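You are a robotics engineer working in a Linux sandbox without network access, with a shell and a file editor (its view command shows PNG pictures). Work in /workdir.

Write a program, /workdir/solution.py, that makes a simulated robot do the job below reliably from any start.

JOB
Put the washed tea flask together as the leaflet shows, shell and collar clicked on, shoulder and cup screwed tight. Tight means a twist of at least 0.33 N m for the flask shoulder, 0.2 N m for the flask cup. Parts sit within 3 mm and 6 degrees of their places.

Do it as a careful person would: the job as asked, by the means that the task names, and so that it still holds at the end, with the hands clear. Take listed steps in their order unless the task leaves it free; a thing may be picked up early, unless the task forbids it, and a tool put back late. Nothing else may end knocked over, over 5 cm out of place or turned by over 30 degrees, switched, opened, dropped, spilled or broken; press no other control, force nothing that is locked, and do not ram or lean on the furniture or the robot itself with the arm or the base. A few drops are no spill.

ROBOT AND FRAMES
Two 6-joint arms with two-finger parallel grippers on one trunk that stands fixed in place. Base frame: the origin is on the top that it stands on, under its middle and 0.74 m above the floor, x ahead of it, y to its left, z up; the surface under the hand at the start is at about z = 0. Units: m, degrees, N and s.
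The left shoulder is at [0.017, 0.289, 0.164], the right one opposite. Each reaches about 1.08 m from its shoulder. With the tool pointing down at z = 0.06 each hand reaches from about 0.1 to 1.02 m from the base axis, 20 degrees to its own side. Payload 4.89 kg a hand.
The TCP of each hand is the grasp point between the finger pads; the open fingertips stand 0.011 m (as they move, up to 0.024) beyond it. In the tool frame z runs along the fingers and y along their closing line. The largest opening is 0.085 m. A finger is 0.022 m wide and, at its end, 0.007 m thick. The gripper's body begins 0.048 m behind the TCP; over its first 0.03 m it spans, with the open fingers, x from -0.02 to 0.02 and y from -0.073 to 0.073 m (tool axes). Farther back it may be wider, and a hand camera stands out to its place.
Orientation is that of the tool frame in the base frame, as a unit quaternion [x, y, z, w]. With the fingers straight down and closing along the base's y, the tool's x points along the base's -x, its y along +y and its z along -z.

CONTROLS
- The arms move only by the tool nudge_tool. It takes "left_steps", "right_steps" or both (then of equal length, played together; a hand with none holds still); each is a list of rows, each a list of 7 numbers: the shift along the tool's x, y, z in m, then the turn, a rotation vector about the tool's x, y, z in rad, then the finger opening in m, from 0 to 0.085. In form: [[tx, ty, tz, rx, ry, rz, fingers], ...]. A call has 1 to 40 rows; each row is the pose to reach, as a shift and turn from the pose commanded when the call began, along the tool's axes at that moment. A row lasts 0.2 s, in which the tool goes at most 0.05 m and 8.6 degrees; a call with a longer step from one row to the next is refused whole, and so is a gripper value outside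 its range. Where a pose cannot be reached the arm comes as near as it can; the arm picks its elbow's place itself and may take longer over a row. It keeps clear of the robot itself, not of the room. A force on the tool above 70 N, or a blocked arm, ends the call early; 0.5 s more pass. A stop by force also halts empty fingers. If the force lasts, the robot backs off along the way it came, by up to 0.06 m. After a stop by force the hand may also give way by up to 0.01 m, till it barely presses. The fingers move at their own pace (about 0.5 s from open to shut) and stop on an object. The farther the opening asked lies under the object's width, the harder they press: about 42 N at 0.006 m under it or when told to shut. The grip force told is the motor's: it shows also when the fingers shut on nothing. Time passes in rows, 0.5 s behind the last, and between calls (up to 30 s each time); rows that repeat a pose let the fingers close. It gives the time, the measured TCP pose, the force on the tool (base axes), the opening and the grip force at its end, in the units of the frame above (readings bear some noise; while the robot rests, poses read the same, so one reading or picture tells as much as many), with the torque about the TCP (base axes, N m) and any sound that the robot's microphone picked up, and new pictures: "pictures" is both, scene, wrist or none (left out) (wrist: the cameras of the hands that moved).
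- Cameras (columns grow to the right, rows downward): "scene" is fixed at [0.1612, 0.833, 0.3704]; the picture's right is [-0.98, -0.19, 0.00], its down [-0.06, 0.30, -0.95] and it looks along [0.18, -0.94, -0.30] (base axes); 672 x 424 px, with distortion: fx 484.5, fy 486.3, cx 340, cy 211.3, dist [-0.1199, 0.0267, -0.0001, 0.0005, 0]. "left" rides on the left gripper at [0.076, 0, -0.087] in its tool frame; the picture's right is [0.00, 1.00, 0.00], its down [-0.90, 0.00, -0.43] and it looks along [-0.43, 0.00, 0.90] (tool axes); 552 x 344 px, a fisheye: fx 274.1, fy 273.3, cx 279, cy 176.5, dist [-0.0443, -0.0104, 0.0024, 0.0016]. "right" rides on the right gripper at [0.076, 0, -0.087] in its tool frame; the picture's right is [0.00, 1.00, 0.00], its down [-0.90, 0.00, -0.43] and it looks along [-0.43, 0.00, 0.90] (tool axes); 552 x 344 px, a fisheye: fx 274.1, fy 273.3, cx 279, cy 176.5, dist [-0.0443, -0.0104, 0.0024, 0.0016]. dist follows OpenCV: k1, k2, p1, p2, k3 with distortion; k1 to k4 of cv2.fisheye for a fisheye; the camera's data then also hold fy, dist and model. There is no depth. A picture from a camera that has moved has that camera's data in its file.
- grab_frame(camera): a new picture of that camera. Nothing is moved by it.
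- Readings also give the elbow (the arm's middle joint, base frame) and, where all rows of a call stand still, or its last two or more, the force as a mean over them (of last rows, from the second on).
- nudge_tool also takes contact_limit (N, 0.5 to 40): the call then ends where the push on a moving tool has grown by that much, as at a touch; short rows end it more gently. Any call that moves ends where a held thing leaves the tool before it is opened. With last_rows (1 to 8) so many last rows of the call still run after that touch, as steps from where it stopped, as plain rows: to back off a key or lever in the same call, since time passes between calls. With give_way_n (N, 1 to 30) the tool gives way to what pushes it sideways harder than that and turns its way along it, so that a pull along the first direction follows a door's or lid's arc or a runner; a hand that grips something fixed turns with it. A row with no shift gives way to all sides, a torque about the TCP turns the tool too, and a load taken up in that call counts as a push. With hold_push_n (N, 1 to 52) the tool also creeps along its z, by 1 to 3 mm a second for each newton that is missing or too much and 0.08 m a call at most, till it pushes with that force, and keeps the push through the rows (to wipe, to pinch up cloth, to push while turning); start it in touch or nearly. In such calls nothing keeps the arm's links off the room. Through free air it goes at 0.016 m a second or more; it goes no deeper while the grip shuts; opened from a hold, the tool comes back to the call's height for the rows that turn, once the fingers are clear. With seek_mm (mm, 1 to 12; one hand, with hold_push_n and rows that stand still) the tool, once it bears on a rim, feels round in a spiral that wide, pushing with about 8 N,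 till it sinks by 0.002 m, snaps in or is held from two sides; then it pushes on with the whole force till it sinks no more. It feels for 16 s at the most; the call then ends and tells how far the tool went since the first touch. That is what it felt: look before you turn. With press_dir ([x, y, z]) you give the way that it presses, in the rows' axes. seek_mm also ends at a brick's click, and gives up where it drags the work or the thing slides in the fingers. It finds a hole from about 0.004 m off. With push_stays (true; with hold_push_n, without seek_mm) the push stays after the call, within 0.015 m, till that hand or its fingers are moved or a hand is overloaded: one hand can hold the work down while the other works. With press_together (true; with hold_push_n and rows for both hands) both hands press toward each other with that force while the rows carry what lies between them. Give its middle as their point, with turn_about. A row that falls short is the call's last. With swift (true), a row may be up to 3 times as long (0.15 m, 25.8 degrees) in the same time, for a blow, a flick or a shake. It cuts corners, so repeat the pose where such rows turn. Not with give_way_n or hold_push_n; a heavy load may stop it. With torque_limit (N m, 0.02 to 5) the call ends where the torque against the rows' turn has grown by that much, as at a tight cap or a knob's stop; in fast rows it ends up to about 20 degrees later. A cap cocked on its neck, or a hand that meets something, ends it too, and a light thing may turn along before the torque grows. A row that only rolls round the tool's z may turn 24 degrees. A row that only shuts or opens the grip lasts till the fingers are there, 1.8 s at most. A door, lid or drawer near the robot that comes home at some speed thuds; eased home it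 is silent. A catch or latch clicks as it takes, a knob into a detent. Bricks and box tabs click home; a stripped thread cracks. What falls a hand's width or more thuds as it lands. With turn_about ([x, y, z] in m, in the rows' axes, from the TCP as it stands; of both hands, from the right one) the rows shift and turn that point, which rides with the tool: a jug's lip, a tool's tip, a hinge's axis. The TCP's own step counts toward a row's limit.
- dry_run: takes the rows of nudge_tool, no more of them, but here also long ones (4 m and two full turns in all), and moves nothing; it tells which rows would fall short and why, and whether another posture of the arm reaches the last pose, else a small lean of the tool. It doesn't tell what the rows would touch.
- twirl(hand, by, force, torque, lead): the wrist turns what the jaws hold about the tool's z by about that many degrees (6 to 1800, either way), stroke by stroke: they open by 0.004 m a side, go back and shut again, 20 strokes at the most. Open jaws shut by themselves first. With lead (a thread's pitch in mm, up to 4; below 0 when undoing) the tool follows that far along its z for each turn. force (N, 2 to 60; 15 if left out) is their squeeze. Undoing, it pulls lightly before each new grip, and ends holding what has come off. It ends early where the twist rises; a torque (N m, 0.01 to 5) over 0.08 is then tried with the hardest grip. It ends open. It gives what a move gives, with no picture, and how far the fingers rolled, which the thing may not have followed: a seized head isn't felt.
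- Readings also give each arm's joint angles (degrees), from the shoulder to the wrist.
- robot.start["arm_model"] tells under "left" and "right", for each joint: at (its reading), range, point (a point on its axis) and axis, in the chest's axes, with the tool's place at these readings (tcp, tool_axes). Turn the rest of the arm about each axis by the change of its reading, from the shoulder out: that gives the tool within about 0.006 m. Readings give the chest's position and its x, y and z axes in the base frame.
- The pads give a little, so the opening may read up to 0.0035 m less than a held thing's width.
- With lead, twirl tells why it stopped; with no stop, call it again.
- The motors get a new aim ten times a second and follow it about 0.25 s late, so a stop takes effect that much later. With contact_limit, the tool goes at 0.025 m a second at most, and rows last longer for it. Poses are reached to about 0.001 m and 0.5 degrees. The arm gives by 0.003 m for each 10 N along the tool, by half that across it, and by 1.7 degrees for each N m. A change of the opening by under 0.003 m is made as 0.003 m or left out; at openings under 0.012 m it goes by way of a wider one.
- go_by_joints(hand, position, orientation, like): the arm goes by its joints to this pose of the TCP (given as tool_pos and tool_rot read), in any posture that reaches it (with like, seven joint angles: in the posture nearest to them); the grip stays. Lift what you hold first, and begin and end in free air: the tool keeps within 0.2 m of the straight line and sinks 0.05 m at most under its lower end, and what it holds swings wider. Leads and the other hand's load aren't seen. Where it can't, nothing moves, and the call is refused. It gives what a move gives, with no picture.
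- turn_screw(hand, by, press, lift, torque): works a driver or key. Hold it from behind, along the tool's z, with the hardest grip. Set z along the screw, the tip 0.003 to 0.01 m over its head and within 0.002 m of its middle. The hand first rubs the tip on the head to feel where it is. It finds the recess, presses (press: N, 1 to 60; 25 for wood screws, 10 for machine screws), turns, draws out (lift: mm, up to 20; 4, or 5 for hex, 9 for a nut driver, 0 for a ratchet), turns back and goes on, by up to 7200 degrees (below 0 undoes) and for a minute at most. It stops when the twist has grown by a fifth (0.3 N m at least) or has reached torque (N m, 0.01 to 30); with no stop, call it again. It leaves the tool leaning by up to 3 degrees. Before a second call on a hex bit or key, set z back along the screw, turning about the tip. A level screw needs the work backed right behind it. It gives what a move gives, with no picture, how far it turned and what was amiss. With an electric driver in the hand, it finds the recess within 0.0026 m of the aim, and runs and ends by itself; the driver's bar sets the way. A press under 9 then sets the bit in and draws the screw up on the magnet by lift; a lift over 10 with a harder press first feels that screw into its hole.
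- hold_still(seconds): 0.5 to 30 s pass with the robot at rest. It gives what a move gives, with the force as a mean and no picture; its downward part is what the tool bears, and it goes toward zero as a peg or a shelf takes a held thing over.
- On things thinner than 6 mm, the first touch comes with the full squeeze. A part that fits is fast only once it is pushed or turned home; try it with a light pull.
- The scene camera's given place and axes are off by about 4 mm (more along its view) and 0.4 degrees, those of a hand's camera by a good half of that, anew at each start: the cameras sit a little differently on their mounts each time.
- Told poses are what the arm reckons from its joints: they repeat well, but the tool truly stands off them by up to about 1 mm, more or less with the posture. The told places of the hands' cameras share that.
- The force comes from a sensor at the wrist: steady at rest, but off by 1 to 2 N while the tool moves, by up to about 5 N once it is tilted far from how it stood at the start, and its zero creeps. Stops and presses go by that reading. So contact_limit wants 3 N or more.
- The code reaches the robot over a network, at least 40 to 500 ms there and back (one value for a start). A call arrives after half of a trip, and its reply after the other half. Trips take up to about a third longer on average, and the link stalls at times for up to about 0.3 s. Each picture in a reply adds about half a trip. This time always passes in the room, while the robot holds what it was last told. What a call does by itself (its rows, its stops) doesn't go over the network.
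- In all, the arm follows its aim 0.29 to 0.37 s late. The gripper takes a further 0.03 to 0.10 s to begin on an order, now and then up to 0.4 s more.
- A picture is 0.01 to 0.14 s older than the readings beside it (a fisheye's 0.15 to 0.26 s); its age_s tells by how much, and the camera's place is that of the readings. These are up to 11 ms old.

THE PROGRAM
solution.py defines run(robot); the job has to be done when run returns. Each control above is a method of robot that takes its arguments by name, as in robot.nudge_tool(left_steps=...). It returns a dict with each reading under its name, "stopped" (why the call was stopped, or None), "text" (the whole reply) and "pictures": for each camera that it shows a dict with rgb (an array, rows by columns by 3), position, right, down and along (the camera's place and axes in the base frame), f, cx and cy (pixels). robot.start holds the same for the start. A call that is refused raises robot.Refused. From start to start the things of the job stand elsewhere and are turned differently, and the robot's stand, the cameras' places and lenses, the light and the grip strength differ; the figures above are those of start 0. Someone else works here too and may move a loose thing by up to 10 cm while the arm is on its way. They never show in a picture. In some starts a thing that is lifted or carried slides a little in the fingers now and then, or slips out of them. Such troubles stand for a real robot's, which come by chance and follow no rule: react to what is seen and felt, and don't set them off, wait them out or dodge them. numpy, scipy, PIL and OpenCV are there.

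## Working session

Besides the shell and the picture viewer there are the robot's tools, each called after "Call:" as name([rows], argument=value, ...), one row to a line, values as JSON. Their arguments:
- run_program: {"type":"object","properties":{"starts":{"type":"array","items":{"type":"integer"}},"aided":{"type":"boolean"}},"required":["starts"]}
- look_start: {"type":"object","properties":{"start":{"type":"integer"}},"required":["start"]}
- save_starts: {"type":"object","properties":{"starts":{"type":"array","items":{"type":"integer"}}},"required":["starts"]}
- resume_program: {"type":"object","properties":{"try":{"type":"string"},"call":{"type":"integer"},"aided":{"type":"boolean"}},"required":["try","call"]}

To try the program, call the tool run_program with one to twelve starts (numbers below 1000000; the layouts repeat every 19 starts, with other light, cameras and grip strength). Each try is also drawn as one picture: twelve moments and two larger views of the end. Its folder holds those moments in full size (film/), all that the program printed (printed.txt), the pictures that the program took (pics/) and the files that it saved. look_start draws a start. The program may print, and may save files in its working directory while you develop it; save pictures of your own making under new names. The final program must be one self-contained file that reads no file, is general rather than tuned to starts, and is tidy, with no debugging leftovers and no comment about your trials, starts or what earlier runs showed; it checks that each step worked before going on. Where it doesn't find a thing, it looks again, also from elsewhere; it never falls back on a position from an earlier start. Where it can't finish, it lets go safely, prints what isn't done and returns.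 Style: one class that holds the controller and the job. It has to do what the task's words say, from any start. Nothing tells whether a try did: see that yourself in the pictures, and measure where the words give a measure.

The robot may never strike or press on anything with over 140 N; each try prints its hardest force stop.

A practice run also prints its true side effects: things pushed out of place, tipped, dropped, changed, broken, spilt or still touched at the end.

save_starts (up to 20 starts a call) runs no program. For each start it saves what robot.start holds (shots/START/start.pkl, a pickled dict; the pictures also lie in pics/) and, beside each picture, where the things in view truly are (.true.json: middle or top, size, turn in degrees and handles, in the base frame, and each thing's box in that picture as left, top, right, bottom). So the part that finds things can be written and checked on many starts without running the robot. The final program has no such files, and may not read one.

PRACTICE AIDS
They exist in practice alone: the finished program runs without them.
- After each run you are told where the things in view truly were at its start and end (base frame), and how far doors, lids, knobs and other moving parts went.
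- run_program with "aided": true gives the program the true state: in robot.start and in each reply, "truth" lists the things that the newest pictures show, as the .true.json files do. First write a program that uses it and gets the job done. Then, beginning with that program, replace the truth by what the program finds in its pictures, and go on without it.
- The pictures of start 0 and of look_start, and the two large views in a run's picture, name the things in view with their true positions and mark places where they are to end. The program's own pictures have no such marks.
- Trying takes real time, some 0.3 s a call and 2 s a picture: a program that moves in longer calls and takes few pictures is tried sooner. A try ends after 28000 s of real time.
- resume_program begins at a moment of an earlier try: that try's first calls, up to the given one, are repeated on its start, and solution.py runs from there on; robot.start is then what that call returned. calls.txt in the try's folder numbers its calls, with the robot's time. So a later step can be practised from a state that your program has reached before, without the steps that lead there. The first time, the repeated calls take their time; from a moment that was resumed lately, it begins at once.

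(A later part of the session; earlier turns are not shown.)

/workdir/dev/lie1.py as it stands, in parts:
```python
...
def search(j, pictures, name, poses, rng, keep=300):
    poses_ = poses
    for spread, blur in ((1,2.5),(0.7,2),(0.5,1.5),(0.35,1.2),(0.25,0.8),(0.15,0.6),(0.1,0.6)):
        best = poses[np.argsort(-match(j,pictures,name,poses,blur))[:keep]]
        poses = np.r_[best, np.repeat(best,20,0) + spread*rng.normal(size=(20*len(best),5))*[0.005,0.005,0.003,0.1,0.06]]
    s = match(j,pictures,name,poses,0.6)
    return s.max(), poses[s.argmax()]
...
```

Call:
run_program(starts=[223,226,227,229,230,231,232,233,234,235,236,237], aided=true)

```text
start 223: the program ran to its end; ended at 581 s after 279 calls; force stops 0; side effects: none; picture: runs/087_start223/film.png
truly, at the start (base frame, m): flask foot middle [0.345, 0.063, 0.01], turned -64.0 degrees; liner pad middle [0.296, 0.223, 0.014], turned 47.0 degrees; flask liner middle [0.481, 0.196, 0.097], turned 163.0 degrees; neck seal middle [0.386, 0.331, 0.01], turned 66.0 degrees; tea strainer middle [0.439, 0.416, 0.035], turned -172.0 degrees; flask cork middle [0.302, 0.453, 0.02], turned -85.0 degrees; flask shell middle [0.406, -0.138, 0.072], turned 110.0 degrees; flask shoulder middle [0.27, -0.115, 0.039], turned -95.0 degrees; pouring collar middle [0.246, -0.228, 0.012], turned -95.0 degrees; flask cup middle [0.436, -0.293, 0.039], turned -95.0 degrees; tea flask leaflet middle [0.684, 0.068, 0.133], turned -91.0 degrees; grey draining tray middle [0.4, 0.315, 0.007], turned -90.0 degrees; grey draining tray middle [0.348, -0.207, 0.006], turned -95.0 degrees
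truly, at the end (base frame, m): flask foot middle [0.345, 0.063, 0.01], turned -64.0 degrees; flask liner middle [0.526, 0.074, 0.037], turned -168.0 degrees; neck seal middle [0.386, 0.331, 0.01], turned 66.0 degrees; tea strainer middle [0.439, 0.416, 0.035], turned -172.0 degrees; flask cork middle [0.302, 0.453, 0.02], turned -85.0 degrees; flask shell middle [0.324, 0.062, 0.078], turned -178.0 degrees; flask shoulder middle [0.27, -0.115, 0.039], turned -95.0 degrees; pouring collar middle [0.246, -0.228, 0.012], turned -95.0 degrees; flask cup middle [0.436, -0.293, 0.039], turned -95.0 degrees; grey draining tray middle [0.4, 0.315, 0.007], turned -90.0 degrees; grey draining tray middle [0.348, -0.207, 0.006], turned -95.0 degrees
[335.3] DROPPED liner [0.585, 0.183, 0.076] tilt 54 home [0.484 0.195 0.004] call 179
[337.2] TRUTH liner [0.585, 0.183, 0.076] tilt 54
[413.4] lying [0.576 0.185 0.041 3.114] vote 0.35
[413.4] stand up right [0.493 0.187 0.045] [ 0.26 -0.01 -0.97] to [ 0.413 -0.158  0.004] [-0.58  0.78 -0.26]
[451.8] TROUBLE the fingers closed to 0.041 m, which is not the liner
Trying again because the fingers closed to 0.041 m, which is not the liner.
[453.2] TRUTH liner [0.585, 0.184, 0.076] tilt 53
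[532.9] lying [0.578 0.191 0.041 2.96 ] vote 0.33
[532.9] stand up right [0.496 0.206 0.045] [ 0.25 -0.05 -0.97] to [ 0.413 -0.158  0.004] [-0.58  0.78 -0.26]
[574.3] TROUBLE the fingers closed to 0.000 m, which is not the liner
Stopped because the fingers closed to 0.000 m, which is not the liner. Not fitted: liner, seal, shoulder, collar, strainer, cork, cup.

start 226: the program ran to its end; ended at 1268 s after 653 calls; force stops 0; side effects: none; picture: runs/087_start226/film.png
truly, at the start (base frame, m): flask foot middle [0.389, -0.094, 0.01], turned -93.0 degrees; liner pad middle [0.343, 0.072, 0.014], turned 89.0 degrees; flask liner middle [0.505, 0.044, 0.097], turned -58.0 degrees; neck seal middle [0.375, 0.296, 0.01], turned 174.0 degrees; tea strainer middle [0.44, 0.261, 0.035], turned -111.0 degrees; flask cork middle [0.489, 0.173, 0.02], turned 178.0 degrees; flask shell middle [0.458, -0.257, 0.072], turned -136.0 degrees; flask shoulder middle [0.298, -0.246, 0.039], turned -92.0 degrees; pouring collar middle [0.278, -0.36, 0.012], turned -92.0 degrees; flask cup middle [0.425, -0.416, 0.039], turned 44.0 degrees; grey draining tray middle [0.4, 0.165, 0.007], turned -90.0 degrees; tea flask leaflet middle [0.685, -0.139, 0.133], turned -90.0 degrees; grey draining tray middle [0.379, -0.334, 0.006], turned -92.0 degrees
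truly, at the end (base frame, m): flask foot middle [0.389, -0.094, 0.01], turned -93.0 degrees; liner pad middle [0.4, -0.044, 0.024], turned 130.0 degrees; flask liner middle [0.505, 0.044, 0.097], turned -58.0 degrees; neck seal middle [0.375, 0.296, 0.01], turned 174.0 degrees; tea strainer middle [0.44, 0.261, 0.035], turned -111.0 degrees; flask cork middle [0.489, 0.173, 0.02], turned 178.0 degrees; flask shell middle [0.458, -0.257, 0.072], turned -136.0 degrees; flask shoulder middle [0.298, -0.246, 0.039], turned -92.0 degrees; pouring collar middle [0.278, -0.36, 0.012], turned -92.0 degrees; flask cup middle [0.425, -0.416, 0.039], turned 44.0 degrees; grey draining tray middle [0.379, -0.334, 0.006], turned -92.0 degrees; grey draining tray middle [0.4, 0.165, 0.007], turned -90.0 degrees; purple towel middle [0.345, 0.588, 0.015], its own corners [[0.396, 0.549, 0.001], [0.368, 0.641, 0.001], [0.264, 0.679, 0.002], [0.306, 0.432, 0.012]], 44% lying open
[145.6] TROUBLE the pad slipped out of the fingers
Trying again because the pad slipped out of the fingers.
[146.8] TRUTH pad [0.4, -0.044, 0.024] tilt 35
[370.4] TROUBLE the pad is nowhere to be seen
Trying again because the pad is nowhere to be seen.
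[374.0] TRUTH pad [0.4, -0.044, 0.024] tilt 35
[597.1] TROUBLE the pad is nowhere to be seen
Trying again because the pad is nowhere to be seen.
[601.4] TRUTH pad [0.4, -0.044, 0.024] tilt 35
[824.1] TROUBLE the pad is nowhere to be seen
Trying again because the pad is nowhere to be seen.
[828.0] TRUTH pad [0.4, -0.044, 0.024] tilt 35
[1045.6] TROUBLE the pad is nowhere to be seen
Trying again because the pad is nowhere to be seen.
[1049.1] TRUTH pad [0.4, -0.044, 0.024] tilt 35
[1268.1] TROUBLE the pad is nowhere to be seen
Stopped because the pad is nowhere to be seen. Not fitted: pad, shell, liner, seal, shoulder, collar, strainer, cork, cup.

start 227: the program ran to its end; ended at 698 s after 382 calls; force stops 0; side effects: none; picture: runs/087_start227/film.png
truly, at the start (base frame, m): flask foot middle [0.344, -0.08, 0.01], turned -84.0 degrees; liner pad middle [0.309, 0.064, 0.014], turned -87.0 degrees; flask liner middle [0.484, -0.081, 0.093], turned 29.0 degrees; neck seal middle [0.29, 0.285, 0.01], turned -88.0 degrees; tea strainer middle [0.435, 0.316, 0.035], turned -141.0 degrees; flask cork middle [0.346, 0.223, 0.02], turned 154.0 degrees; flask shell middle [0.424, -0.272, 0.072], turned 84.0 degrees; flask shoulder middle [0.261, -0.279, 0.039], turned -82.0 degrees; pouring collar middle [0.261, -0.395, 0.012], turned -82.0 degrees; flask cup middle [0.378, -0.452, 0.039], turned -42.0 degrees; tea flask leaflet middle [0.691, -0.088, 0.133], turned -92.0 degrees; grey draining tray middle [0.393, 0.169, 0.007], turned -87.0 degrees; grey draining tray middle [0.356, -0.352, 0.006], turned -82.0 degrees
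truly, at the end (base frame, m): flask foot middle [0.344, -0.079, 0.01], turned -84.0 degrees; flask liner middle [0.389, -0.15, 0.041], turned 104.0 degrees; neck seal middle [0.29, 0.285, 0.01], turned -88.0 degrees; tea strainer middle [0.435, 0.316, 0.035], turned -141.0 degrees; flask cork middle [0.346, 0.223, 0.02], turned 154.0 degrees; flask shell middle [0.323, -0.079, 0.078], turned -179.0 degrees; flask shoulder middle [0.261, -0.279, 0.039], turned -82.0 degrees; pouring collar middle [0.261, -0.395, 0.012], turned -82.0 degrees; flask cup middle [0.378, -0.452, 0.039], turned -42.0 degrees; grey draining tray middle [0.356, -0.352, 0.006], turned -82.0 degrees; grey draining tray middle [0.393, 0.169, 0.007], turned -87.0 degrees; purple towel middle [0.345, 0.588, 0.015], its own corners [[0.396, 0.549, 0.001], [0.368, 0.641, 0.001], [0.264, 0.679, 0.002], [0.306, 0.432, 0.012]], 44% lying open
[129.1] MOVED pad [0.309, 0.064, 0.014] -> [0.35, 0.089, 0.014] tilt 0 (pick_pad)
[129.1] TROUBLE the pad is no longer where it was
Trying again because the pad is no longer where it was.
[130.5] TRUTH pad [0.35, 0.089, 0.014] tilt 0
[264.8] TROUBLE the pad slipped out of the fingers
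Trying again because the pad slipped out of the fingers.
[265.9] TRUTH pad [0.353, 0.075, 0.014] tilt 0
[487.7] SLID shell 2.8
[539.8] DROPPED liner [0.389, -0.15, 0.041] tilt 87 home [ 0.484 -0.081  0.   ] call 301
[541.4] TRUTH liner [0.389, -0.15, 0.041] tilt 87
[610.9] lying [ 0.389 -0.15   0.041  3.809] vote 0.33
[610.9] TROUBLE the liner lies on its side where it cannot be taken
Trying again because the liner lies on its side where it cannot be taken.
[632.6] TRUTH liner [0.389, -0.15, 0.041] tilt 87
[698.4] lying [ 0.388 -0.15   0.041  3.797] vote 0.31
[698.4] TROUBLE the liner lies on its side where it cannot be taken
Stopped because the liner lies on its side where it cannot be taken. Not fitted: liner, seal, shoulder, collar, strainer, cork, cup.

start 229: the program ran to its end; ended at 841 s after 451 calls; force stops 0; side effects: none; picture: runs/087_start229/film.png
truly, at the start (base frame, m): flask foot middle [0.288, -0.08, 0.01], turned 175.0 degrees; liner pad middle [0.25, 0.067, 0.014], turned -88.0 degrees; flask liner middle [0.365, 0.051, 0.097], turned 125.0 degrees; neck seal middle [0.418, 0.287, 0.01], turned 88.0 degrees; tea strainer middle [0.311, 0.169, 0.035], turned 60.0 degrees; flask cork middle [0.311, 0.23, 0.02], turned 79.0 degrees; flask shell middle [0.398, -0.286, 0.072], turned -33.0 degrees; flask shoulder middle [0.236, -0.264, 0.039], turned -87.0 degrees; pouring collar middle [0.227, -0.38, 0.012], turned -87.0 degrees; flask cup middle [0.334, -0.434, 0.039], turned -67.0 degrees; tea flask leaflet middle [0.63, -0.151, 0.133], turned -90.0 degrees; grey draining tray middle [0.325, -0.345, 0.006], turned -87.0 degrees; grey draining tray middle [0.337, 0.17, 0.007], turned -88.0 degrees
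truly, at the end (base frame, m): flask foot middle [0.289, -0.08, 0.01], turned 174.0 degrees; flask liner middle [0.345, 0.006, 0.091], turned -82.0 degrees; neck seal middle [0.418, 0.287, 0.01], turned 88.0 degrees; tea strainer middle [0.311, 0.169, 0.035], turned 60.0 degrees; flask cork middle [0.311, 0.23, 0.02], turned 79.0 degrees; flask shell middle [0.267, -0.081, 0.078], turned -179.0 degrees; flask shoulder middle [0.236, -0.264, 0.039], turned -87.0 degrees; pouring collar middle [0.227, -0.38, 0.012], turned -87.0 degrees; flask cup middle [0.334, -0.434, 0.039], turned -67.0 degrees; grey draining tray middle [0.325, -0.345, 0.006], turned -87.0 degrees; grey draining tray middle [0.337, 0.17, 0.007], turned -88.0 degrees; tea flask leaflet middle [0.634, -0.152, 0.133], turned -91.0 degrees; purple towel middle [0.295, 0.588, 0.015], its own corners [[0.346, 0.549, 0.001], [0.318, 0.641, 0.001], [0.214, 0.679, 0.002], [0.256, 0.432, 0.012]], 44% lying open
[311.8] DROPPED liner [0.487, -0.011, 0.043] tilt 100 home [0.367 0.049 0.004] call 180
[313.1] TRUTH liner [0.487, -0.011, 0.043] tilt 100
[381.0] lying [ 0.49  -0.009  0.041  4.152] vote 0.41
[381.0] stand up left [ 0.445 -0.08   0.045] [ 0.14  0.22 -0.97] to [0.367 0.049 0.004] [-0.74 -0.62 -0.26]
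[420.9] lifted [0.49, -0.01, 0.357] tilt 99 F -0.74 T [-0.16, 0.08, 0.0] gf 40.7
[432.5] MOVED liner [0.49, -0.01, 0.357] -> [0.369, 0.05, 0.104] tilt 9 (let_go_liner)
[432.5] before release [0.369, 0.05, 0.104] tilt 9 believed [0.368 0.05  0.009] w 0.0316
[446.0] MOVED liner [0.369, 0.05, 0.104] -> [0.385, -0.039, 0.041] tilt 97 (survey_strainer)
[576.0] TROUBLE the liner is nowhere to be seen
Trying again because the liner is nowhere to be seen.
[581.9] TRUTH liner [0.385, -0.039, 0.041] tilt 97
[645.7] lying [ 0.385 -0.039  0.041  4.855] vote 0.45
[645.7] stand up left [ 0.397 -0.122  0.045] [-0.04  0.26 -0.97] to [0.367 0.049 0.004] [-0.74 -0.62 -0.26]
[686.4] lifted [0.384, -0.04, 0.355] tilt 97 F -1.38 T [-0.05, 0.0, 0.0] gf 40.4
[698.1] MOVED liner [0.384, -0.04, 0.355] -> [0.367, 0.05, 0.104] tilt 7 (let_go_liner)
[698.1] before release [0.367, 0.05, 0.104] tilt 7 believed [0.367 0.051 0.011] w 0.0316
[711.8] MOVED liner [0.367, 0.05, 0.104] -> [0.345, 0.006, 0.091] tilt 35 (survey_strainer)
[840.6] TROUBLE the liner is nowhere to be seen
Stopped because the liner is nowhere to be seen. Not fitted: liner, seal, shoulder, collar, strainer, cork, cup.

start 230: the program ran to its end; ended at 765 s after 420 calls; force stops 0; side effects: none; picture: runs/087_start230/film.png
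truly, at the start (base frame, m): flask foot middle [0.35, 0.068, 0.01], turned -95.0 degrees; liner pad middle [0.371, 0.197, 0.014], turned 92.0 degrees; flask liner middle [0.495, 0.21, 0.097], turned 96.0 degrees; neck seal middle [0.489, 0.326, 0.01], turned 78.0 degrees; tea strainer middle [0.301, 0.421, 0.035], turned -77.0 degrees; flask cork middle [0.378, 0.372, 0.02], turned 7.0 degrees; flask shell middle [0.43, -0.122, 0.072], turned -1.0 degrees; flask shoulder middle [0.293, -0.09, 0.039], turned -91.0 degrees; pouring collar middle [0.277, -0.205, 0.012], turned -91.0 degrees; flask cup middle [0.424, -0.304, 0.039], turned -169.0 degrees; tea flask leaflet middle [0.691, 0.063, 0.133], turned -88.0 degrees; grey draining tray middle [0.4, 0.315, 0.007], turned -90.0 degrees; grey draining tray middle [0.377, -0.176, 0.006], turned -91.0 degrees
truly, at the end (base frame, m): flask foot middle [0.351, 0.068, 0.01], turned -95.0 degrees; flask liner middle [0.351, 0.067, 0.112], turned -60.0 degrees; neck seal middle [0.489, 0.326, 0.01], turned 78.0 degrees; tea strainer middle [0.301, 0.421, 0.035], turned -77.0 degrees; flask cork middle [0.378, 0.372, 0.02], turned 7.0 degrees; flask shell middle [0.33, 0.068, 0.078], turned 179.0 degrees; flask shoulder middle [0.293, -0.09, 0.039], turned -91.0 degrees; pouring collar middle [0.277, -0.205, 0.012], turned -91.0 degrees; flask cup middle [0.424, -0.304, 0.039], turned -169.0 degrees; grey draining tray middle [0.4, 0.315, 0.007], turned -90.0 degrees; grey draining tray middle [0.377, -0.176, 0.006], turned -91.0 degrees
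[228.7] SLID shell 3.6
[359.9] DROPPED liner [0.51, 0.1, 0.041] tilt 97 home [0.492 0.213 0.004] call 216
[361.2] TRUTH liner [0.51, 0.1, 0.041] tilt 97
[428.8] lying [0.51  0.099 0.041 4.964] vote 0.50
[428.8] stand up right [0.531 0.018 0.045] [-0.06  0.25 -0.97] to [ 0.409 -0.122  0.004] [-0.63  0.73 -0.26]
[467.8] TROUBLE the liner slipped out of the fingers
Trying again because the liner slipped out of the fingers.
[468.9] TRUTH liner [0.509, 0.099, 0.041] tilt 96
[538.5] lying [0.509 0.099 0.041 5.156] vote 0.53
[538.5] stand up right [0.544 0.023 0.045] [-0.11  0.23 -0.97] to [ 0.409 -0.122  0.004] [-0.63  0.73 -0.26]
[579.9] lifted [0.507, 0.099, 0.348] tilt 91 F -2.55 T [-0.13, -0.16, -0.08] gf 37.0
[593.2] MOVED liner [0.507, 0.099, 0.348] -> [0.403, -0.115, 0.097] tilt 1 (let_go_liner)
[593.2] before release [0.403, -0.115, 0.097] tilt 1 believed [ 0.408 -0.121  0.005] w 0.0307
Stopped because SUCCESS. Not fitted: liner, seal, shoulder, collar, strainer, cork, cup.

start 231: the program ran to its end; ended at 511 s after 273 calls; force stops 0; side effects: none; picture: runs/087_start231/film.png
truly, at the start (base frame, m): flask foot middle [0.251, -0.074, 0.01], turned -86.0 degrees; liner pad middle [0.192, 0.072, 0.014], turned 10.0 degrees; flask liner middle [0.315, 0.13, 0.097], turned 48.0 degrees; neck seal middle [0.19, 0.288, 0.01], turned 132.0 degrees; tea strainer middle [0.264, 0.29, 0.035], turned 53.0 degrees; flask cork middle [0.191, 0.216, 0.02], turned -164.0 degrees; flask shell middle [0.394, -0.225, 0.072], turned -158.0 degrees; flask shoulder middle [0.215, -0.24, 0.039], turned -90.0 degrees; pouring collar middle [0.2, -0.355, 0.012], turned -90.0 degrees; flask cup middle [0.324, -0.431, 0.039], turned 175.0 degrees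; tea flask leaflet middle [0.594, -0.058, 0.133], turned -91.0 degrees; grey draining tray middle [0.3, -0.325, 0.006], turned -90.0 degrees; grey draining tray middle [0.3, 0.165, 0.007], turned -90.0 degrees
truly, at the end (base frame, m): flask foot middle [0.251, -0.074, 0.01], turned -86.0 degrees; flask liner middle [0.204, 0.221, 0.041], turned 72.0 degrees; neck seal middle [0.191, 0.292, 0.01], turned 136.0 degrees; tea strainer middle [0.264, 0.29, 0.035], turned 53.0 degrees; flask cork middle [0.186, 0.286, 0.026], turned 146.0 degrees; flask shell middle [0.23, -0.073, 0.078], turned 177.0 degrees; flask shoulder middle [0.215, -0.24, 0.039], turned -90.0 degrees; pouring collar middle [0.2, -0.355, 0.012], turned -90.0 degrees; flask cup middle [0.324, -0.431, 0.039], turned 175.0 degrees; grey draining tray middle [0.3, -0.325, 0.006], turned -90.0 degrees; grey draining tray middle [0.3, 0.165, 0.007], turned -90.0 degrees; purple towel middle [0.245, 0.588, 0.015], its own corners [[0.296, 0.549, 0.001], [0.268, 0.641, 0.001], [0.164, 0.679, 0.002], [0.206, 0.432, 0.012]], 44% lying open
[321.2] MOVED seal [0.19, 0.288, 0.01] -> [0.191, 0.292, 0.01] tilt 0 (drop_liner)
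[321.2] MOVED cork [0.191, 0.216, 0.02] -> [0.186, 0.286, 0.026] tilt 118 (drop_liner)
[321.2] DROPPED liner [0.204, 0.221, 0.041] tilt 90 home [0.313 0.132 0.004] call 176
[322.8] TRUTH liner [0.204, 0.221, 0.041] tilt 90
[394.9] lying [0.204 0.221 0.041 2.817] vote 0.33
[394.9] TROUBLE the liner lies on its side where it cannot be taken
Trying again because the liner lies on its side where it cannot be taken.
[420.8] TRUTH liner [0.204, 0.221, 0.041] tilt 90
[490.8] lying [0.204 0.221 0.041 2.824] vote 0.32
[490.8] TROUBLE the liner lies on its side where it cannot be taken
Stopped because the liner lies on its side where it cannot be taken. Not fitted: liner, seal, shoulder, collar, strainer, cork, cup.

start 232: the program ran to its end; ended at 669 s after 310 calls; force stops 0; side effects: none; picture: runs/087_start232/film.png
truly, at the start (base frame, m): flask foot middle [0.355, 0.022, 0.01], turned -94.0 degrees; liner pad middle [0.31, 0.165, 0.014], turned -90.0 degrees; flask liner middle [0.517, 0.025, 0.093], turned -62.0 degrees; neck seal middle [0.504, 0.261, 0.01], turned 159.0 degrees; tea strainer middle [0.369, 0.247, 0.035], turned -14.0 degrees; flask cork middle [0.387, 0.31, 0.02], turned -115.0 degrees; flask shell middle [0.468, -0.145, 0.072], turned 173.0 degrees; flask shoulder middle [0.306, -0.145, 0.039], turned -87.0 degrees; pouring collar middle [0.297, -0.261, 0.012], turned -87.0 degrees; flask cup middle [0.371, -0.349, 0.039], turned 132.0 degrees; grey draining tray middle [0.4, 0.265, 0.007], turned -90.0 degrees; tea flask leaflet middle [0.69, -0.005, 0.133], turned -89.0 degrees; grey draining tray middle [0.395, -0.226, 0.006], turned -87.0 degrees
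truly, at the end (base frame, m): flask foot middle [0.356, 0.023, 0.01], turned -94.0 degrees; liner pad middle [0.356, 0.023, 0.02], turned -90.0 degrees; flask liner middle [0.356, 0.024, 0.112], turned 63.0 degrees; neck seal middle [0.504, 0.261, 0.01], turned 159.0 degrees; tea strainer middle [0.369, 0.247, 0.035], turned -14.0 degrees; flask cork middle [0.387, 0.31, 0.02], turned -115.0 degrees; flask shell middle [0.334, 0.023, 0.078], turned 179.0 degrees; flask shoulder middle [0.306, -0.145, 0.039], turned -87.0 degrees; pouring collar middle [0.297, -0.261, 0.012], turned -87.0 degrees; flask cup middle [0.371, -0.349, 0.039], turned 132.0 degrees; grey draining tray middle [0.4, 0.265, 0.007], turned -90.0 degrees; grey draining tray middle [0.395, -0.226, 0.006], turned -87.0 degrees
[335.1] DROPPED liner [0.386, 0.157, 0.041] tilt 90 home [0.517 0.025 0.   ] call 162
[337.2] TRUTH liner [0.386, 0.157, 0.041] tilt 90
[419.9] lying [0.385 0.157 0.041 2.744] vote 0.45
[419.9] stand up left [0.308 0.19  0.045] [ 0.24 -0.1  -0.97] to [0.31  0.165 0.004] [-0.69 -0.68 -0.26]
[463.1] lifted [0.385, 0.157, 0.344] tilt 82 F -1.97 T [0.28, 0.08, 0.05] gf 31.8
[475.6] MOVED liner [0.385, 0.157, 0.344] -> [0.302, 0.157, 0.098] tilt 8 (let_go_liner)
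[475.6] before release [0.302, 0.157, 0.098] tilt 8 believed [0.31  0.165 0.006] w 0.0307
[492.1] MOVED liner [0.302, 0.157, 0.098] -> [0.293, 0.147, 0.097] tilt 0 (survey_strainer)
Stopped because SUCCESS. Not fitted: liner, seal, shoulder, collar, strainer, cork, cup.

start 233: the program ran to its end; ended at 845 s after 433 calls; force stops 0; side effects: none; picture: runs/087_start233/film.png
truly, at the start (base frame, m): flask foot middle [0.371, 0.005, 0.01], turned -110.0 degrees; liner pad middle [0.344, 0.129, 0.014], turned -19.0 degrees; flask liner middle [0.514, 0.124, 0.097], turned -58.0 degrees; neck seal middle [0.365, 0.263, 0.01], turned 24.0 degrees; tea strainer middle [0.479, 0.278, 0.035], turned -45.0 degrees; flask cork middle [0.417, 0.379, 0.02], turned 39.0 degrees; flask shell middle [0.442, -0.2, 0.072], turned -56.0 degrees; flask shoulder middle [0.277, -0.159, 0.039], turned -92.0 degrees; pouring collar middle [0.257, -0.273, 0.012], turned -92.0 degrees; flask cup middle [0.384, -0.353, 0.039], turned 104.0 degrees; tea flask leaflet middle [0.68, -0.008, 0.133], turned -89.0 degrees; grey draining tray middle [0.359, -0.248, 0.006], turned -92.0 degrees; grey draining tray middle [0.392, 0.254, 0.007], turned -90.0 degrees
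truly, at the end (base frame, m): flask foot middle [0.372, 0.005, 0.01], turned -110.0 degrees; flask liner middle [0.344, 0.126, 0.097], turned 79.0 degrees; neck seal middle [0.365, 0.263, 0.01], turned 24.0 degrees; tea strainer middle [0.482, 0.331, 0.018], turned -3.0 degrees; flask cork middle [0.417, 0.379, 0.02], turned 39.0 degrees; flask shell middle [0.351, 0.005, 0.078], turned -180.0 degrees; flask shoulder middle [0.277, -0.159, 0.039], turned -92.0 degrees; pouring collar middle [0.257, -0.273, 0.012], turned -92.0 degrees; flask cup middle [0.384, -0.353, 0.039], turned 104.0 degrees; grey draining tray middle [0.392, 0.254, 0.007], turned -90.0 degrees; grey draining tray middle [0.359, -0.248, 0.006], turned -92.0 degrees
[326.1] MOVED strainer [0.479, 0.278, 0.035] -> [0.482, 0.331, 0.018] tilt 85 (drop_liner)
[326.1] DROPPED liner [0.487, 0.222, 0.041] tilt 90 home [0.516 0.123 0.004] call 181
[327.8] TRUTH liner [0.487, 0.222, 0.041] tilt 90
[402.0] lying [0.487 0.22  0.041 2.09 ] vote 0.36
[402.0] stand up left [0.445 0.292 0.045] [ 0.13 -0.22 -0.97] to [0.344 0.129 0.004] [-0.69 -0.67 -0.26]
[444.4] lifted [0.485, 0.221, 0.354] tilt 89 F -1.59 T [0.11, 0.07, 0.01] gf 34.9
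[457.0] MOVED liner [0.485, 0.221, 0.354] -> [0.344, 0.127, 0.097] tilt 1 (let_go_liner)
[457.0] before release [0.344, 0.127, 0.097] tilt 1 believed [0.345 0.128 0.004] w 0.0317
[613.1] TROUBLE the strainer is nowhere to be seen
Trying again because the strainer is nowhere to be seen.
[617.1] TRUTH liner [0.344, 0.126, 0.097] tilt 0
[844.5] TROUBLE the strainer is nowhere to be seen
Stopped because the strainer is nowhere to be seen. Not fitted: liner, seal, shoulder, collar, strainer, cork, cup.

start 234: the program ran to its end; ended at 846 s after 431 calls; force stops 0; side effects: none; picture: runs/087_start234/film.png
truly, at the start (base frame, m): flask foot middle [0.336, 0.054, 0.01], turned -90.0 degrees; liner pad middle [0.325, 0.189, 0.014], turned -40.0 degrees; flask liner middle [0.472, 0.059, 0.093], turned -87.0 degrees; neck seal middle [0.474, 0.44, 0.01], turned 173.0 degrees; tea strainer middle [0.294, 0.448, 0.035], turned -26.0 degrees; flask cork middle [0.367, 0.309, 0.02], turned -42.0 degrees; flask shell middle [0.462, -0.107, 0.072], turned -136.0 degrees; flask shoulder middle [0.315, -0.09, 0.039], turned -90.0 degrees; pouring collar middle [0.3, -0.205, 0.012], turned -90.0 degrees; flask cup middle [0.431, -0.298, 0.039], turned 121.0 degrees; grey draining tray middle [0.4, -0.175, 0.006], turned -90.0 degrees; tea flask leaflet middle [0.685, 0.07, 0.133], turned -90.0 degrees; grey draining tray middle [0.394, 0.311, 0.007], turned -89.0 degrees
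truly, at the end (base frame, m): flask foot middle [0.336, 0.054, 0.01], turned -90.0 degrees; flask liner middle [0.319, 0.183, 0.097], turned -25.0 degrees; neck seal middle [0.474, 0.44, 0.01], turned 173.0 degrees; tea strainer middle [0.294, 0.448, 0.035], turned -26.0 degrees; flask cork middle [0.312, 0.351, 0.02], turned -120.0 degrees; flask shell middle [0.315, 0.053, 0.078], turned -178.0 degrees; flask shoulder middle [0.315, -0.09, 0.039], turned -90.0 degrees; pouring collar middle [0.3, -0.205, 0.012], turned -90.0 degrees; flask cup middle [0.431, -0.298, 0.039], turned 121.0 degrees; grey draining tray middle [0.394, 0.311, 0.007], turned -89.0 degrees; grey draining tray middle [0.4, -0.175, 0.006], turned -90.0 degrees
[280.2] DROPPED liner [0.568, -0.035, 0.047] tilt 90 home [0.472 0.059 0.   ] call 161
[281.7] TRUTH liner [0.568, -0.035, 0.047] tilt 90
[349.9] lying [ 0.57  -0.035  0.041  4.798] vote 0.36
[349.9] stand up left [ 0.577 -0.118  0.045] [-0.02  0.26 -0.97] to [0.325 0.19  0.004] [-0.63 -0.73 -0.26]
[416.6] lifted [0.567, -0.037, 0.342] tilt 76 F -2.33 T [-0.2, -0.2, -0.03] gf 37.7
[429.5] MOVED liner [0.567, -0.037, 0.342] -> [0.315, 0.181, 0.102] tilt 13 (let_go_liner)
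[429.5] before release [0.315, 0.181, 0.102] tilt 13 believed [0.324 0.19  0.009] w 0.0307
[443.2] MOVED liner [0.315, 0.181, 0.102] -> [0.375, 0.267, 0.041] tilt 90 (survey_strainer)
[443.2] MOVED cork [0.367, 0.309, 0.02] -> [0.312, 0.351, 0.02] tilt 88 (survey_strainer)
[573.6] TROUBLE the liner is nowhere to be seen
Trying again because the liner is nowhere to be seen.
[578.8] TRUTH liner [0.375, 0.267, 0.041] tilt 90
[644.8] lying [0.374 0.269 0.041 0.854] vote 0.40
[644.8] stand up left [0.429 0.332 0.045] [-0.17 -0.2  -0.97] to [0.325 0.19  0.004] [-0.63 -0.73 -0.26]
[685.9] lifted [0.374, 0.268, 0.352] tilt 87 F -2.38 T [0.16, -0.15, 0.01] gf 39.7
[699.8] MOVED liner [0.374, 0.268, 0.352] -> [0.322, 0.187, 0.097] tilt 3 (let_go_liner)
[699.8] before release [0.322, 0.187, 0.097] tilt 3 believed [0.325 0.189 0.006] w 0.0307
[713.6] MOVED liner [0.322, 0.187, 0.097] -> [0.319, 0.183, 0.097] tilt 0 (survey_strainer)
[846.2] TROUBLE the cork is nowhere to be seen
Stopped because the cork is nowhere to be seen. Not fitted: liner, seal, shoulder, collar, strainer, cork, cup.

start 235: the program ran to its end; ended at 777 s after 438 calls; force stops 0; side effects: none; picture: runs/087_start235/film.png
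truly, at the start (base frame, m): flask foot middle [0.354, -0.024, 0.01], turned -92.0 degrees; liner pad middle [0.27, 0.11, 0.014], turned -79.0 degrees; flask liner middle [0.503, -0.041, 0.093], turned 113.0 degrees; neck seal middle [0.366, 0.346, 0.01], turned -83.0 degrees; tea strainer middle [0.445, 0.338, 0.035], turned 26.0 degrees; flask cork middle [0.323, 0.232, 0.02], turned -42.0 degrees; flask shell middle [0.434, -0.25, 0.072], turned -99.0 degrees; flask shoulder middle [0.305, -0.199, 0.039], turned -99.0 degrees; pouring collar middle [0.273, -0.31, 0.012], turned -99.0 degrees; flask cup middle [0.441, -0.408, 0.039], turned 70.0 degrees; tea flask leaflet middle [0.69, -0.037, 0.133], turned -90.0 degrees; grey draining tray middle [0.4, 0.215, 0.007], turned -90.0 degrees; grey draining tray middle [0.377, -0.296, 0.006], turned -99.0 degrees
truly, at the end (base frame, m): flask foot middle [0.354, -0.024, 0.01], turned -92.0 degrees; flask liner middle [0.353, -0.025, 0.112], turned 105.0 degrees; neck seal middle [0.366, 0.346, 0.01], turned -83.0 degrees; tea strainer middle [0.445, 0.338, 0.035], turned 26.0 degrees; flask cork middle [0.323, 0.232, 0.02], turned -42.0 degrees; flask shell middle [0.332, -0.024, 0.078], turned 180.0 degrees; flask shoulder middle [0.305, -0.199, 0.039], turned -99.0 degrees; pouring collar middle [0.273, -0.31, 0.012], turned -99.0 degrees; flask cup middle [0.441, -0.408, 0.039], turned 70.0 degrees; grey draining tray middle [0.377, -0.296, 0.006], turned -99.0 degrees; grey draining tray middle [0.4, 0.215, 0.007], turned -90.0 degrees; purple towel middle [0.345, 0.638, 0.015], its own corners [[0.396, 0.599, 0.001], [0.368, 0.691, 0.001], [0.264, 0.729, 0.002], [0.306, 0.482, 0.012]], 44% lying open
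[214.2] SLID shell 10.8
[261.8] DROPPED liner [0.489, 0.107, 0.044] tilt 95 home [ 0.503 -0.041  0.   ] call 158
[263.2] TRUTH liner [0.489, 0.107, 0.044] tilt 95
[328.9] lying [0.49  0.106 0.041 1.142] vote 0.39
[328.9] stand up left [0.525 0.182 0.045] [-0.11 -0.24 -0.97] to [0.27  0.11  0.004] [-0.8  -0.54 -0.26]
[365.6] TROUBLE the liner slipped out of the fingers
Trying again because the liner slipped out of the fingers.
[366.7] TRUTH liner [0.494, 0.113, 0.043] tilt 94
[434.0] lying [0.495 0.112 0.041 1.186] vote 0.37
[434.0] stand up left [0.526 0.189 0.045] [-0.1  -0.24 -0.97] to [0.27  0.11  0.004] [-0.8  -0.54 -0.26]
[475.5] lifted [0.494, 0.114, 0.357] tilt 94 F -1.99 T [0.14, 0.0, -0.05] gf 33.5
[488.7] MOVED liner [0.494, 0.114, 0.357] -> [0.265, 0.105, 0.097] tilt 3 (let_go_liner)
[488.7] before release [0.265, 0.105, 0.097] tilt 3 believed [0.271 0.108 0.008] w 0.0308
[501.8] MOVED liner [0.265, 0.105, 0.097] -> [0.261, 0.102, 0.097] tilt 0 (survey_strainer)
[606.4] TROUBLE the liner slipped out of the fingers
Trying again because the liner slipped out of the fingers.
[607.5] TRUTH liner [0.26, 0.095, 0.097] tilt 0
Stopped because SUCCESS. Not fitted: liner, seal, shoulder, collar, strainer, cork, cup.

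start 236: the program ran to its end; ended at 531 s after 256 calls; force stops 0; side effects: none; picture: runs/087_start236/film.png
truly, at the start (base frame, m): flask foot middle [0.34, -0.083, 0.01], turned -88.0 degrees; liner pad middle [0.314, 0.036, 0.014], turned 26.0 degrees; flask liner middle [0.415, 0.13, 0.097], turned 125.0 degrees; neck seal middle [0.314, 0.139, 0.01], turned 81.0 degrees; tea strainer middle [0.472, 0.234, 0.035], turned 158.0 degrees; flask cork middle [0.412, 0.257, 0.02], turned -106.0 degrees; flask shell middle [0.432, -0.276, 0.072], turned -87.0 degrees; flask shoulder middle [0.295, -0.253, 0.039], turned -87.0 degrees; pouring collar middle [0.287, -0.368, 0.012], turned -87.0 degrees; flask cup middle [0.397, -0.402, 0.039], turned -48.0 degrees; grey draining tray middle [0.385, -0.332, 0.006], turned -87.0 degrees; tea flask leaflet middle [0.693, -0.076, 0.133], turned -91.0 degrees; grey draining tray middle [0.4, 0.165, 0.007], turned -90.0 degrees
truly, at the end (base frame, m): flask foot middle [0.34, -0.082, 0.01], turned -88.0 degrees; flask liner middle [0.337, 0.215, 0.041], turned 43.0 degrees; neck seal middle [0.314, 0.139, 0.01], turned 81.0 degrees; tea strainer middle [0.472, 0.234, 0.035], turned 158.0 degrees; flask cork middle [0.412, 0.257, 0.02], turned -106.0 degrees; flask shell middle [0.319, -0.083, 0.078], turned -177.0 degrees; flask shoulder middle [0.295, -0.253, 0.039], turned -87.0 degrees; pouring collar middle [0.287, -0.368, 0.012], turned -87.0 degrees; flask cup middle [0.397, -0.402, 0.039], turned -48.0 degrees; grey draining tray middle [0.385, -0.332, 0.006], turned -87.0 degrees; grey draining tray middle [0.4, 0.165, 0.007], turned -90.0 degrees; purple towel middle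 [0.345, 0.588, 0.015], its own corners [[0.396, 0.549, 0.001], [0.367, 0.641, 0.001], [0.263, 0.679, 0.002], [0.306, 0.433, 0.012]], 44% lying open
[323.8] DROPPED liner [0.337, 0.215, 0.041] tilt 90 home [0.415 0.13  0.004] call 159
[325.8] TRUTH liner [0.337, 0.215, 0.041] tilt 90
[404.5] lying [0.337 0.215 0.041 2.339] vote 0.46
[404.5] TROUBLE the liner lies on its side where it cannot be taken
Trying again because the liner lies on its side where it cannot be taken.
[431.4] TRUTH liner [0.337, 0.215, 0.041] tilt 90
[507.4] lying [0.337 0.215 0.041 2.341] vote 0.46
[507.4] TROUBLE the liner lies on its side where it cannot be taken
Stopped because the liner lies on its side where it cannot be taken. Not fitted: liner, seal, shoulder, collar, strainer, cork, cup.

start 237: the program ran to its end; ended at 505 s after 249 calls; force stops 0; side effects: none; picture: runs/087_start237/film.png
truly, at the start (base frame, m): flask foot middle [0.301, 0.031, 0.01], turned -88.0 degrees; liner pad middle [0.341, 0.163, 0.014], turned -165.0 degrees; flask liner middle [0.435, -0.015, 0.093], turned -1.0 degrees; neck seal middle [0.301, 0.306, 0.01], turned -94.0 degrees; tea strainer middle [0.439, 0.25, 0.035], turned 89.0 degrees; flask cork middle [0.339, 0.379, 0.02], turned -99.0 degrees; flask shell middle [0.444, -0.165, 0.072], turned 70.0 degrees; flask shoulder middle [0.267, -0.173, 0.039], turned -90.0 degrees; pouring collar middle [0.252, -0.288, 0.012], turned -90.0 degrees; flask cup middle [0.406, -0.346, 0.039], turned -78.0 degrees; tea flask leaflet middle [0.688, 0.063, 0.133], turned -87.0 degrees; grey draining tray middle [0.39, 0.267, 0.007], turned -89.0 degrees; grey draining tray middle [0.352, -0.258, 0.006], turned -90.0 degrees
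truly, at the end (base frame, m): flask foot middle [0.301, 0.032, 0.01], turned -88.0 degrees; flask liner middle [0.301, 0.032, 0.112], turned -4.0 degrees; neck seal middle [0.301, 0.306, 0.01], turned -94.0 degrees; tea strainer middle [0.439, 0.25, 0.035], turned 89.0 degrees; flask cork middle [0.339, 0.379, 0.02], turned -99.0 degrees; flask shell middle [0.28, 0.03, 0.078], turned -177.0 degrees; flask shoulder middle [0.267, -0.173, 0.039], turned -90.0 degrees; pouring collar middle [0.252, -0.288, 0.012], turned -90.0 degrees; flask cup middle [0.406, -0.346, 0.039], turned -78.0 degrees; grey draining tray middle [0.39, 0.267, 0.007], turned -89.0 degrees; grey draining tray middle [0.352, -0.258, 0.006], turned -90.0 degrees
[262.4] SLID shell 14.0
drop trouble liner the liner slipped out of the fingers
[314.4] DROPPED liner [0.435, -0.015, 0.093] tilt 0 home [ 0.435 -0.015  0.   ] call 156
[315.8] TRUTH liner [0.435, -0.007, 0.094] tilt 4
Stopped because SUCCESS. Not fitted: liner, seal, shoulder, collar, strainer, cork, cup.
```

```bash
cd /workdir && for f in $(grep -l "TROUBLE.*slipped out" runs/*/log.txt); do python - $f <<'EOF'
import sys,re
L=open(sys.argv[1]).read().splitlines()
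for i,l in enumerate(L):
    if 'TROUBLE' in l and 'slipped out' in l:
        prev=[x for x in L[:i] if 'shot' in x][-1]
        at=[x for x in L[max(i-2,0):i] if ' at [' in x]
        tr=[x for x in L[i:i+4] if 'TRUTH' in x]
        t0=float(prev[1:prev.index(']')]); t1=float(l[1:l.index(']')])
        print(sys.argv[1][5:17], prev.split()[-1], f'+{t1-t0:.1f}s', at and re.search(r'at (\[.*?\])',at[-1]).group(1), tr and tr[0].split('TRUTH')[1])
EOF
done; grep -n "pad" runs/087_start226/log.txt | sed -n 1,20p | cut -c1-220
```

```text
040_start127 see_grip_shell +3.9s [0.4213, -0.1761, 0.3518]  shell [0.556, -0.278, 0.043] tilt 96
040_start130 see_grip_strainer +1.5s [0.3119, 0.2552, 0.0998]  strainer [0.312, 0.256, 0.035] tilt 0
040_start136 see_grip_seal +1.7s []  seal [0.191, 0.288, 0.01] tilt 0
040_start136 see_grip_seal +1.6s []  seal [0.191, 0.288, 0.01] tilt 0
040_start136 see_grip_seal +1.6s [] []
046_start136 see_grip_liner +3.1s [0.3143, 0.1304, 0.3089]  liner [0.312, 0.133, 0.097] tilt 0
047_start131 locate_foot +7.6s []  seal [0.392, 0.378, 0.332] tilt 18
047_start131 see_grip_shoulder +3.8s [0.2983, -0.2461, 0.2597]  shoulder [0.296, -0.242, 0.039] tilt 0
070_start167 see_grip_seal +7.7s [0.3585, -0.0865, 0.2801]  seal [0.496, -0.002, 0.021] tilt 90
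070_start170 see_grip_shell +3.0s [0.4255, -0.3367, 0.235]  shell [0.426, -0.285, 0.072] tilt 0
072_start178 see_grip_shoulder +3.5s [0.3058, -0.1993, 0.2131]  shoulder [0.3, -0.217, 0.039] tilt 0
072_start179 see_grip_liner +4.1s [0.4147, 0.1319, 0.3587]  liner [0.359, 0.237, 0.041] tilt 90
074_start507 see_grip_pad +1.9s [0.2569, 0.1889, 0.0615]  pad [0.26, 0.174, 0.014] tilt 0
087_start226 see_grip_pad +4.9s [0.4272, -0.095, 0.1087]  pad [0.4, -0.044, 0.024] tilt 35
087_start227 see_grip_pad +3.2s [0.3492, 0.0596, 0.1092]  pad [0.353, 0.075, 0.014] tilt 0
087_start230 survey_ +43.4s [0.5286, 0.0185, 0.1579]  liner [0.509, 0.099, 0.041] tilt 96
087_start235 survey_ +40.9s [0.5253, 0.1824, 0.153]  liner [0.494, 0.113, 0.043] tilt 94
087_start235 see_grip_liner +3.2s [0.2596, 0.1022, 0.3418]  liner [0.26, 0.095, 0.097] tilt 0
15:[76.2] candidate pad [0.343 0.072 0.004] views 10
33:[76.2] survey errors shoulder [-0.7 -0.1  0. ] pad [-0.3 -0.3  0. ] shell [-0.4  0.3  0. ] seal [-0.2  0.1  0. ] foot [-0.8  0.1  0. ] cup [-0.4 -0.5  0. ] cork [ 0. -0.  0.] collar [-0.5 -0.5  0. ] liner [ 1.1 -0.5  
34:[76.2] ===== pad call 42
41:[115.8] shot 15 locate_pad
42:[124.3] shot 16 locate_pad
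43:[124.3] located pad support [0.81, 0.38] by [ 0.6 -0.1 -0. ]
44:[124.3] offset pad [-0.   0.1 -0. ] support 0.83
45:[124.3] offset pad [ 0.  -0.1 -0. ] support 0.89
46:[124.3] locate error left pad [ 0.3 -0.4 -0. ] mount [ 0.1 -1.1  0.1  0.7 -0.6 -3.5]
47:[135.3] shot 17 pick_pad
48:[135.3] offset pad [ 0.1 -0.2  0. ] support 0.82
49:[140.7] shot 18 see_grip_pad
50:[140.7] in hand flat pad [ 0.4 -0.2 -0. ] support 0.19
51:[140.7] held pad true-believed [-0.2  0.1  0. ] tilt 1 w 0.0064 gf 39.0
53:[145.6] TROUBLE the pad slipped out of the fingers
55:[146.8] TRUTH pad [0.4, -0.044, 0.024] tilt 35
71:[219.3] candidate pad [0.381 0.294 0.004] views 8
72:[219.3] candidate pad [ 0.283 -0.351  0.004] views 4
73:[219.3] candidate pad [0.366 0.297 0.004] views 8
74:[219.3] candidate pad [ 0.616 -0.284  0.004] views 3
```

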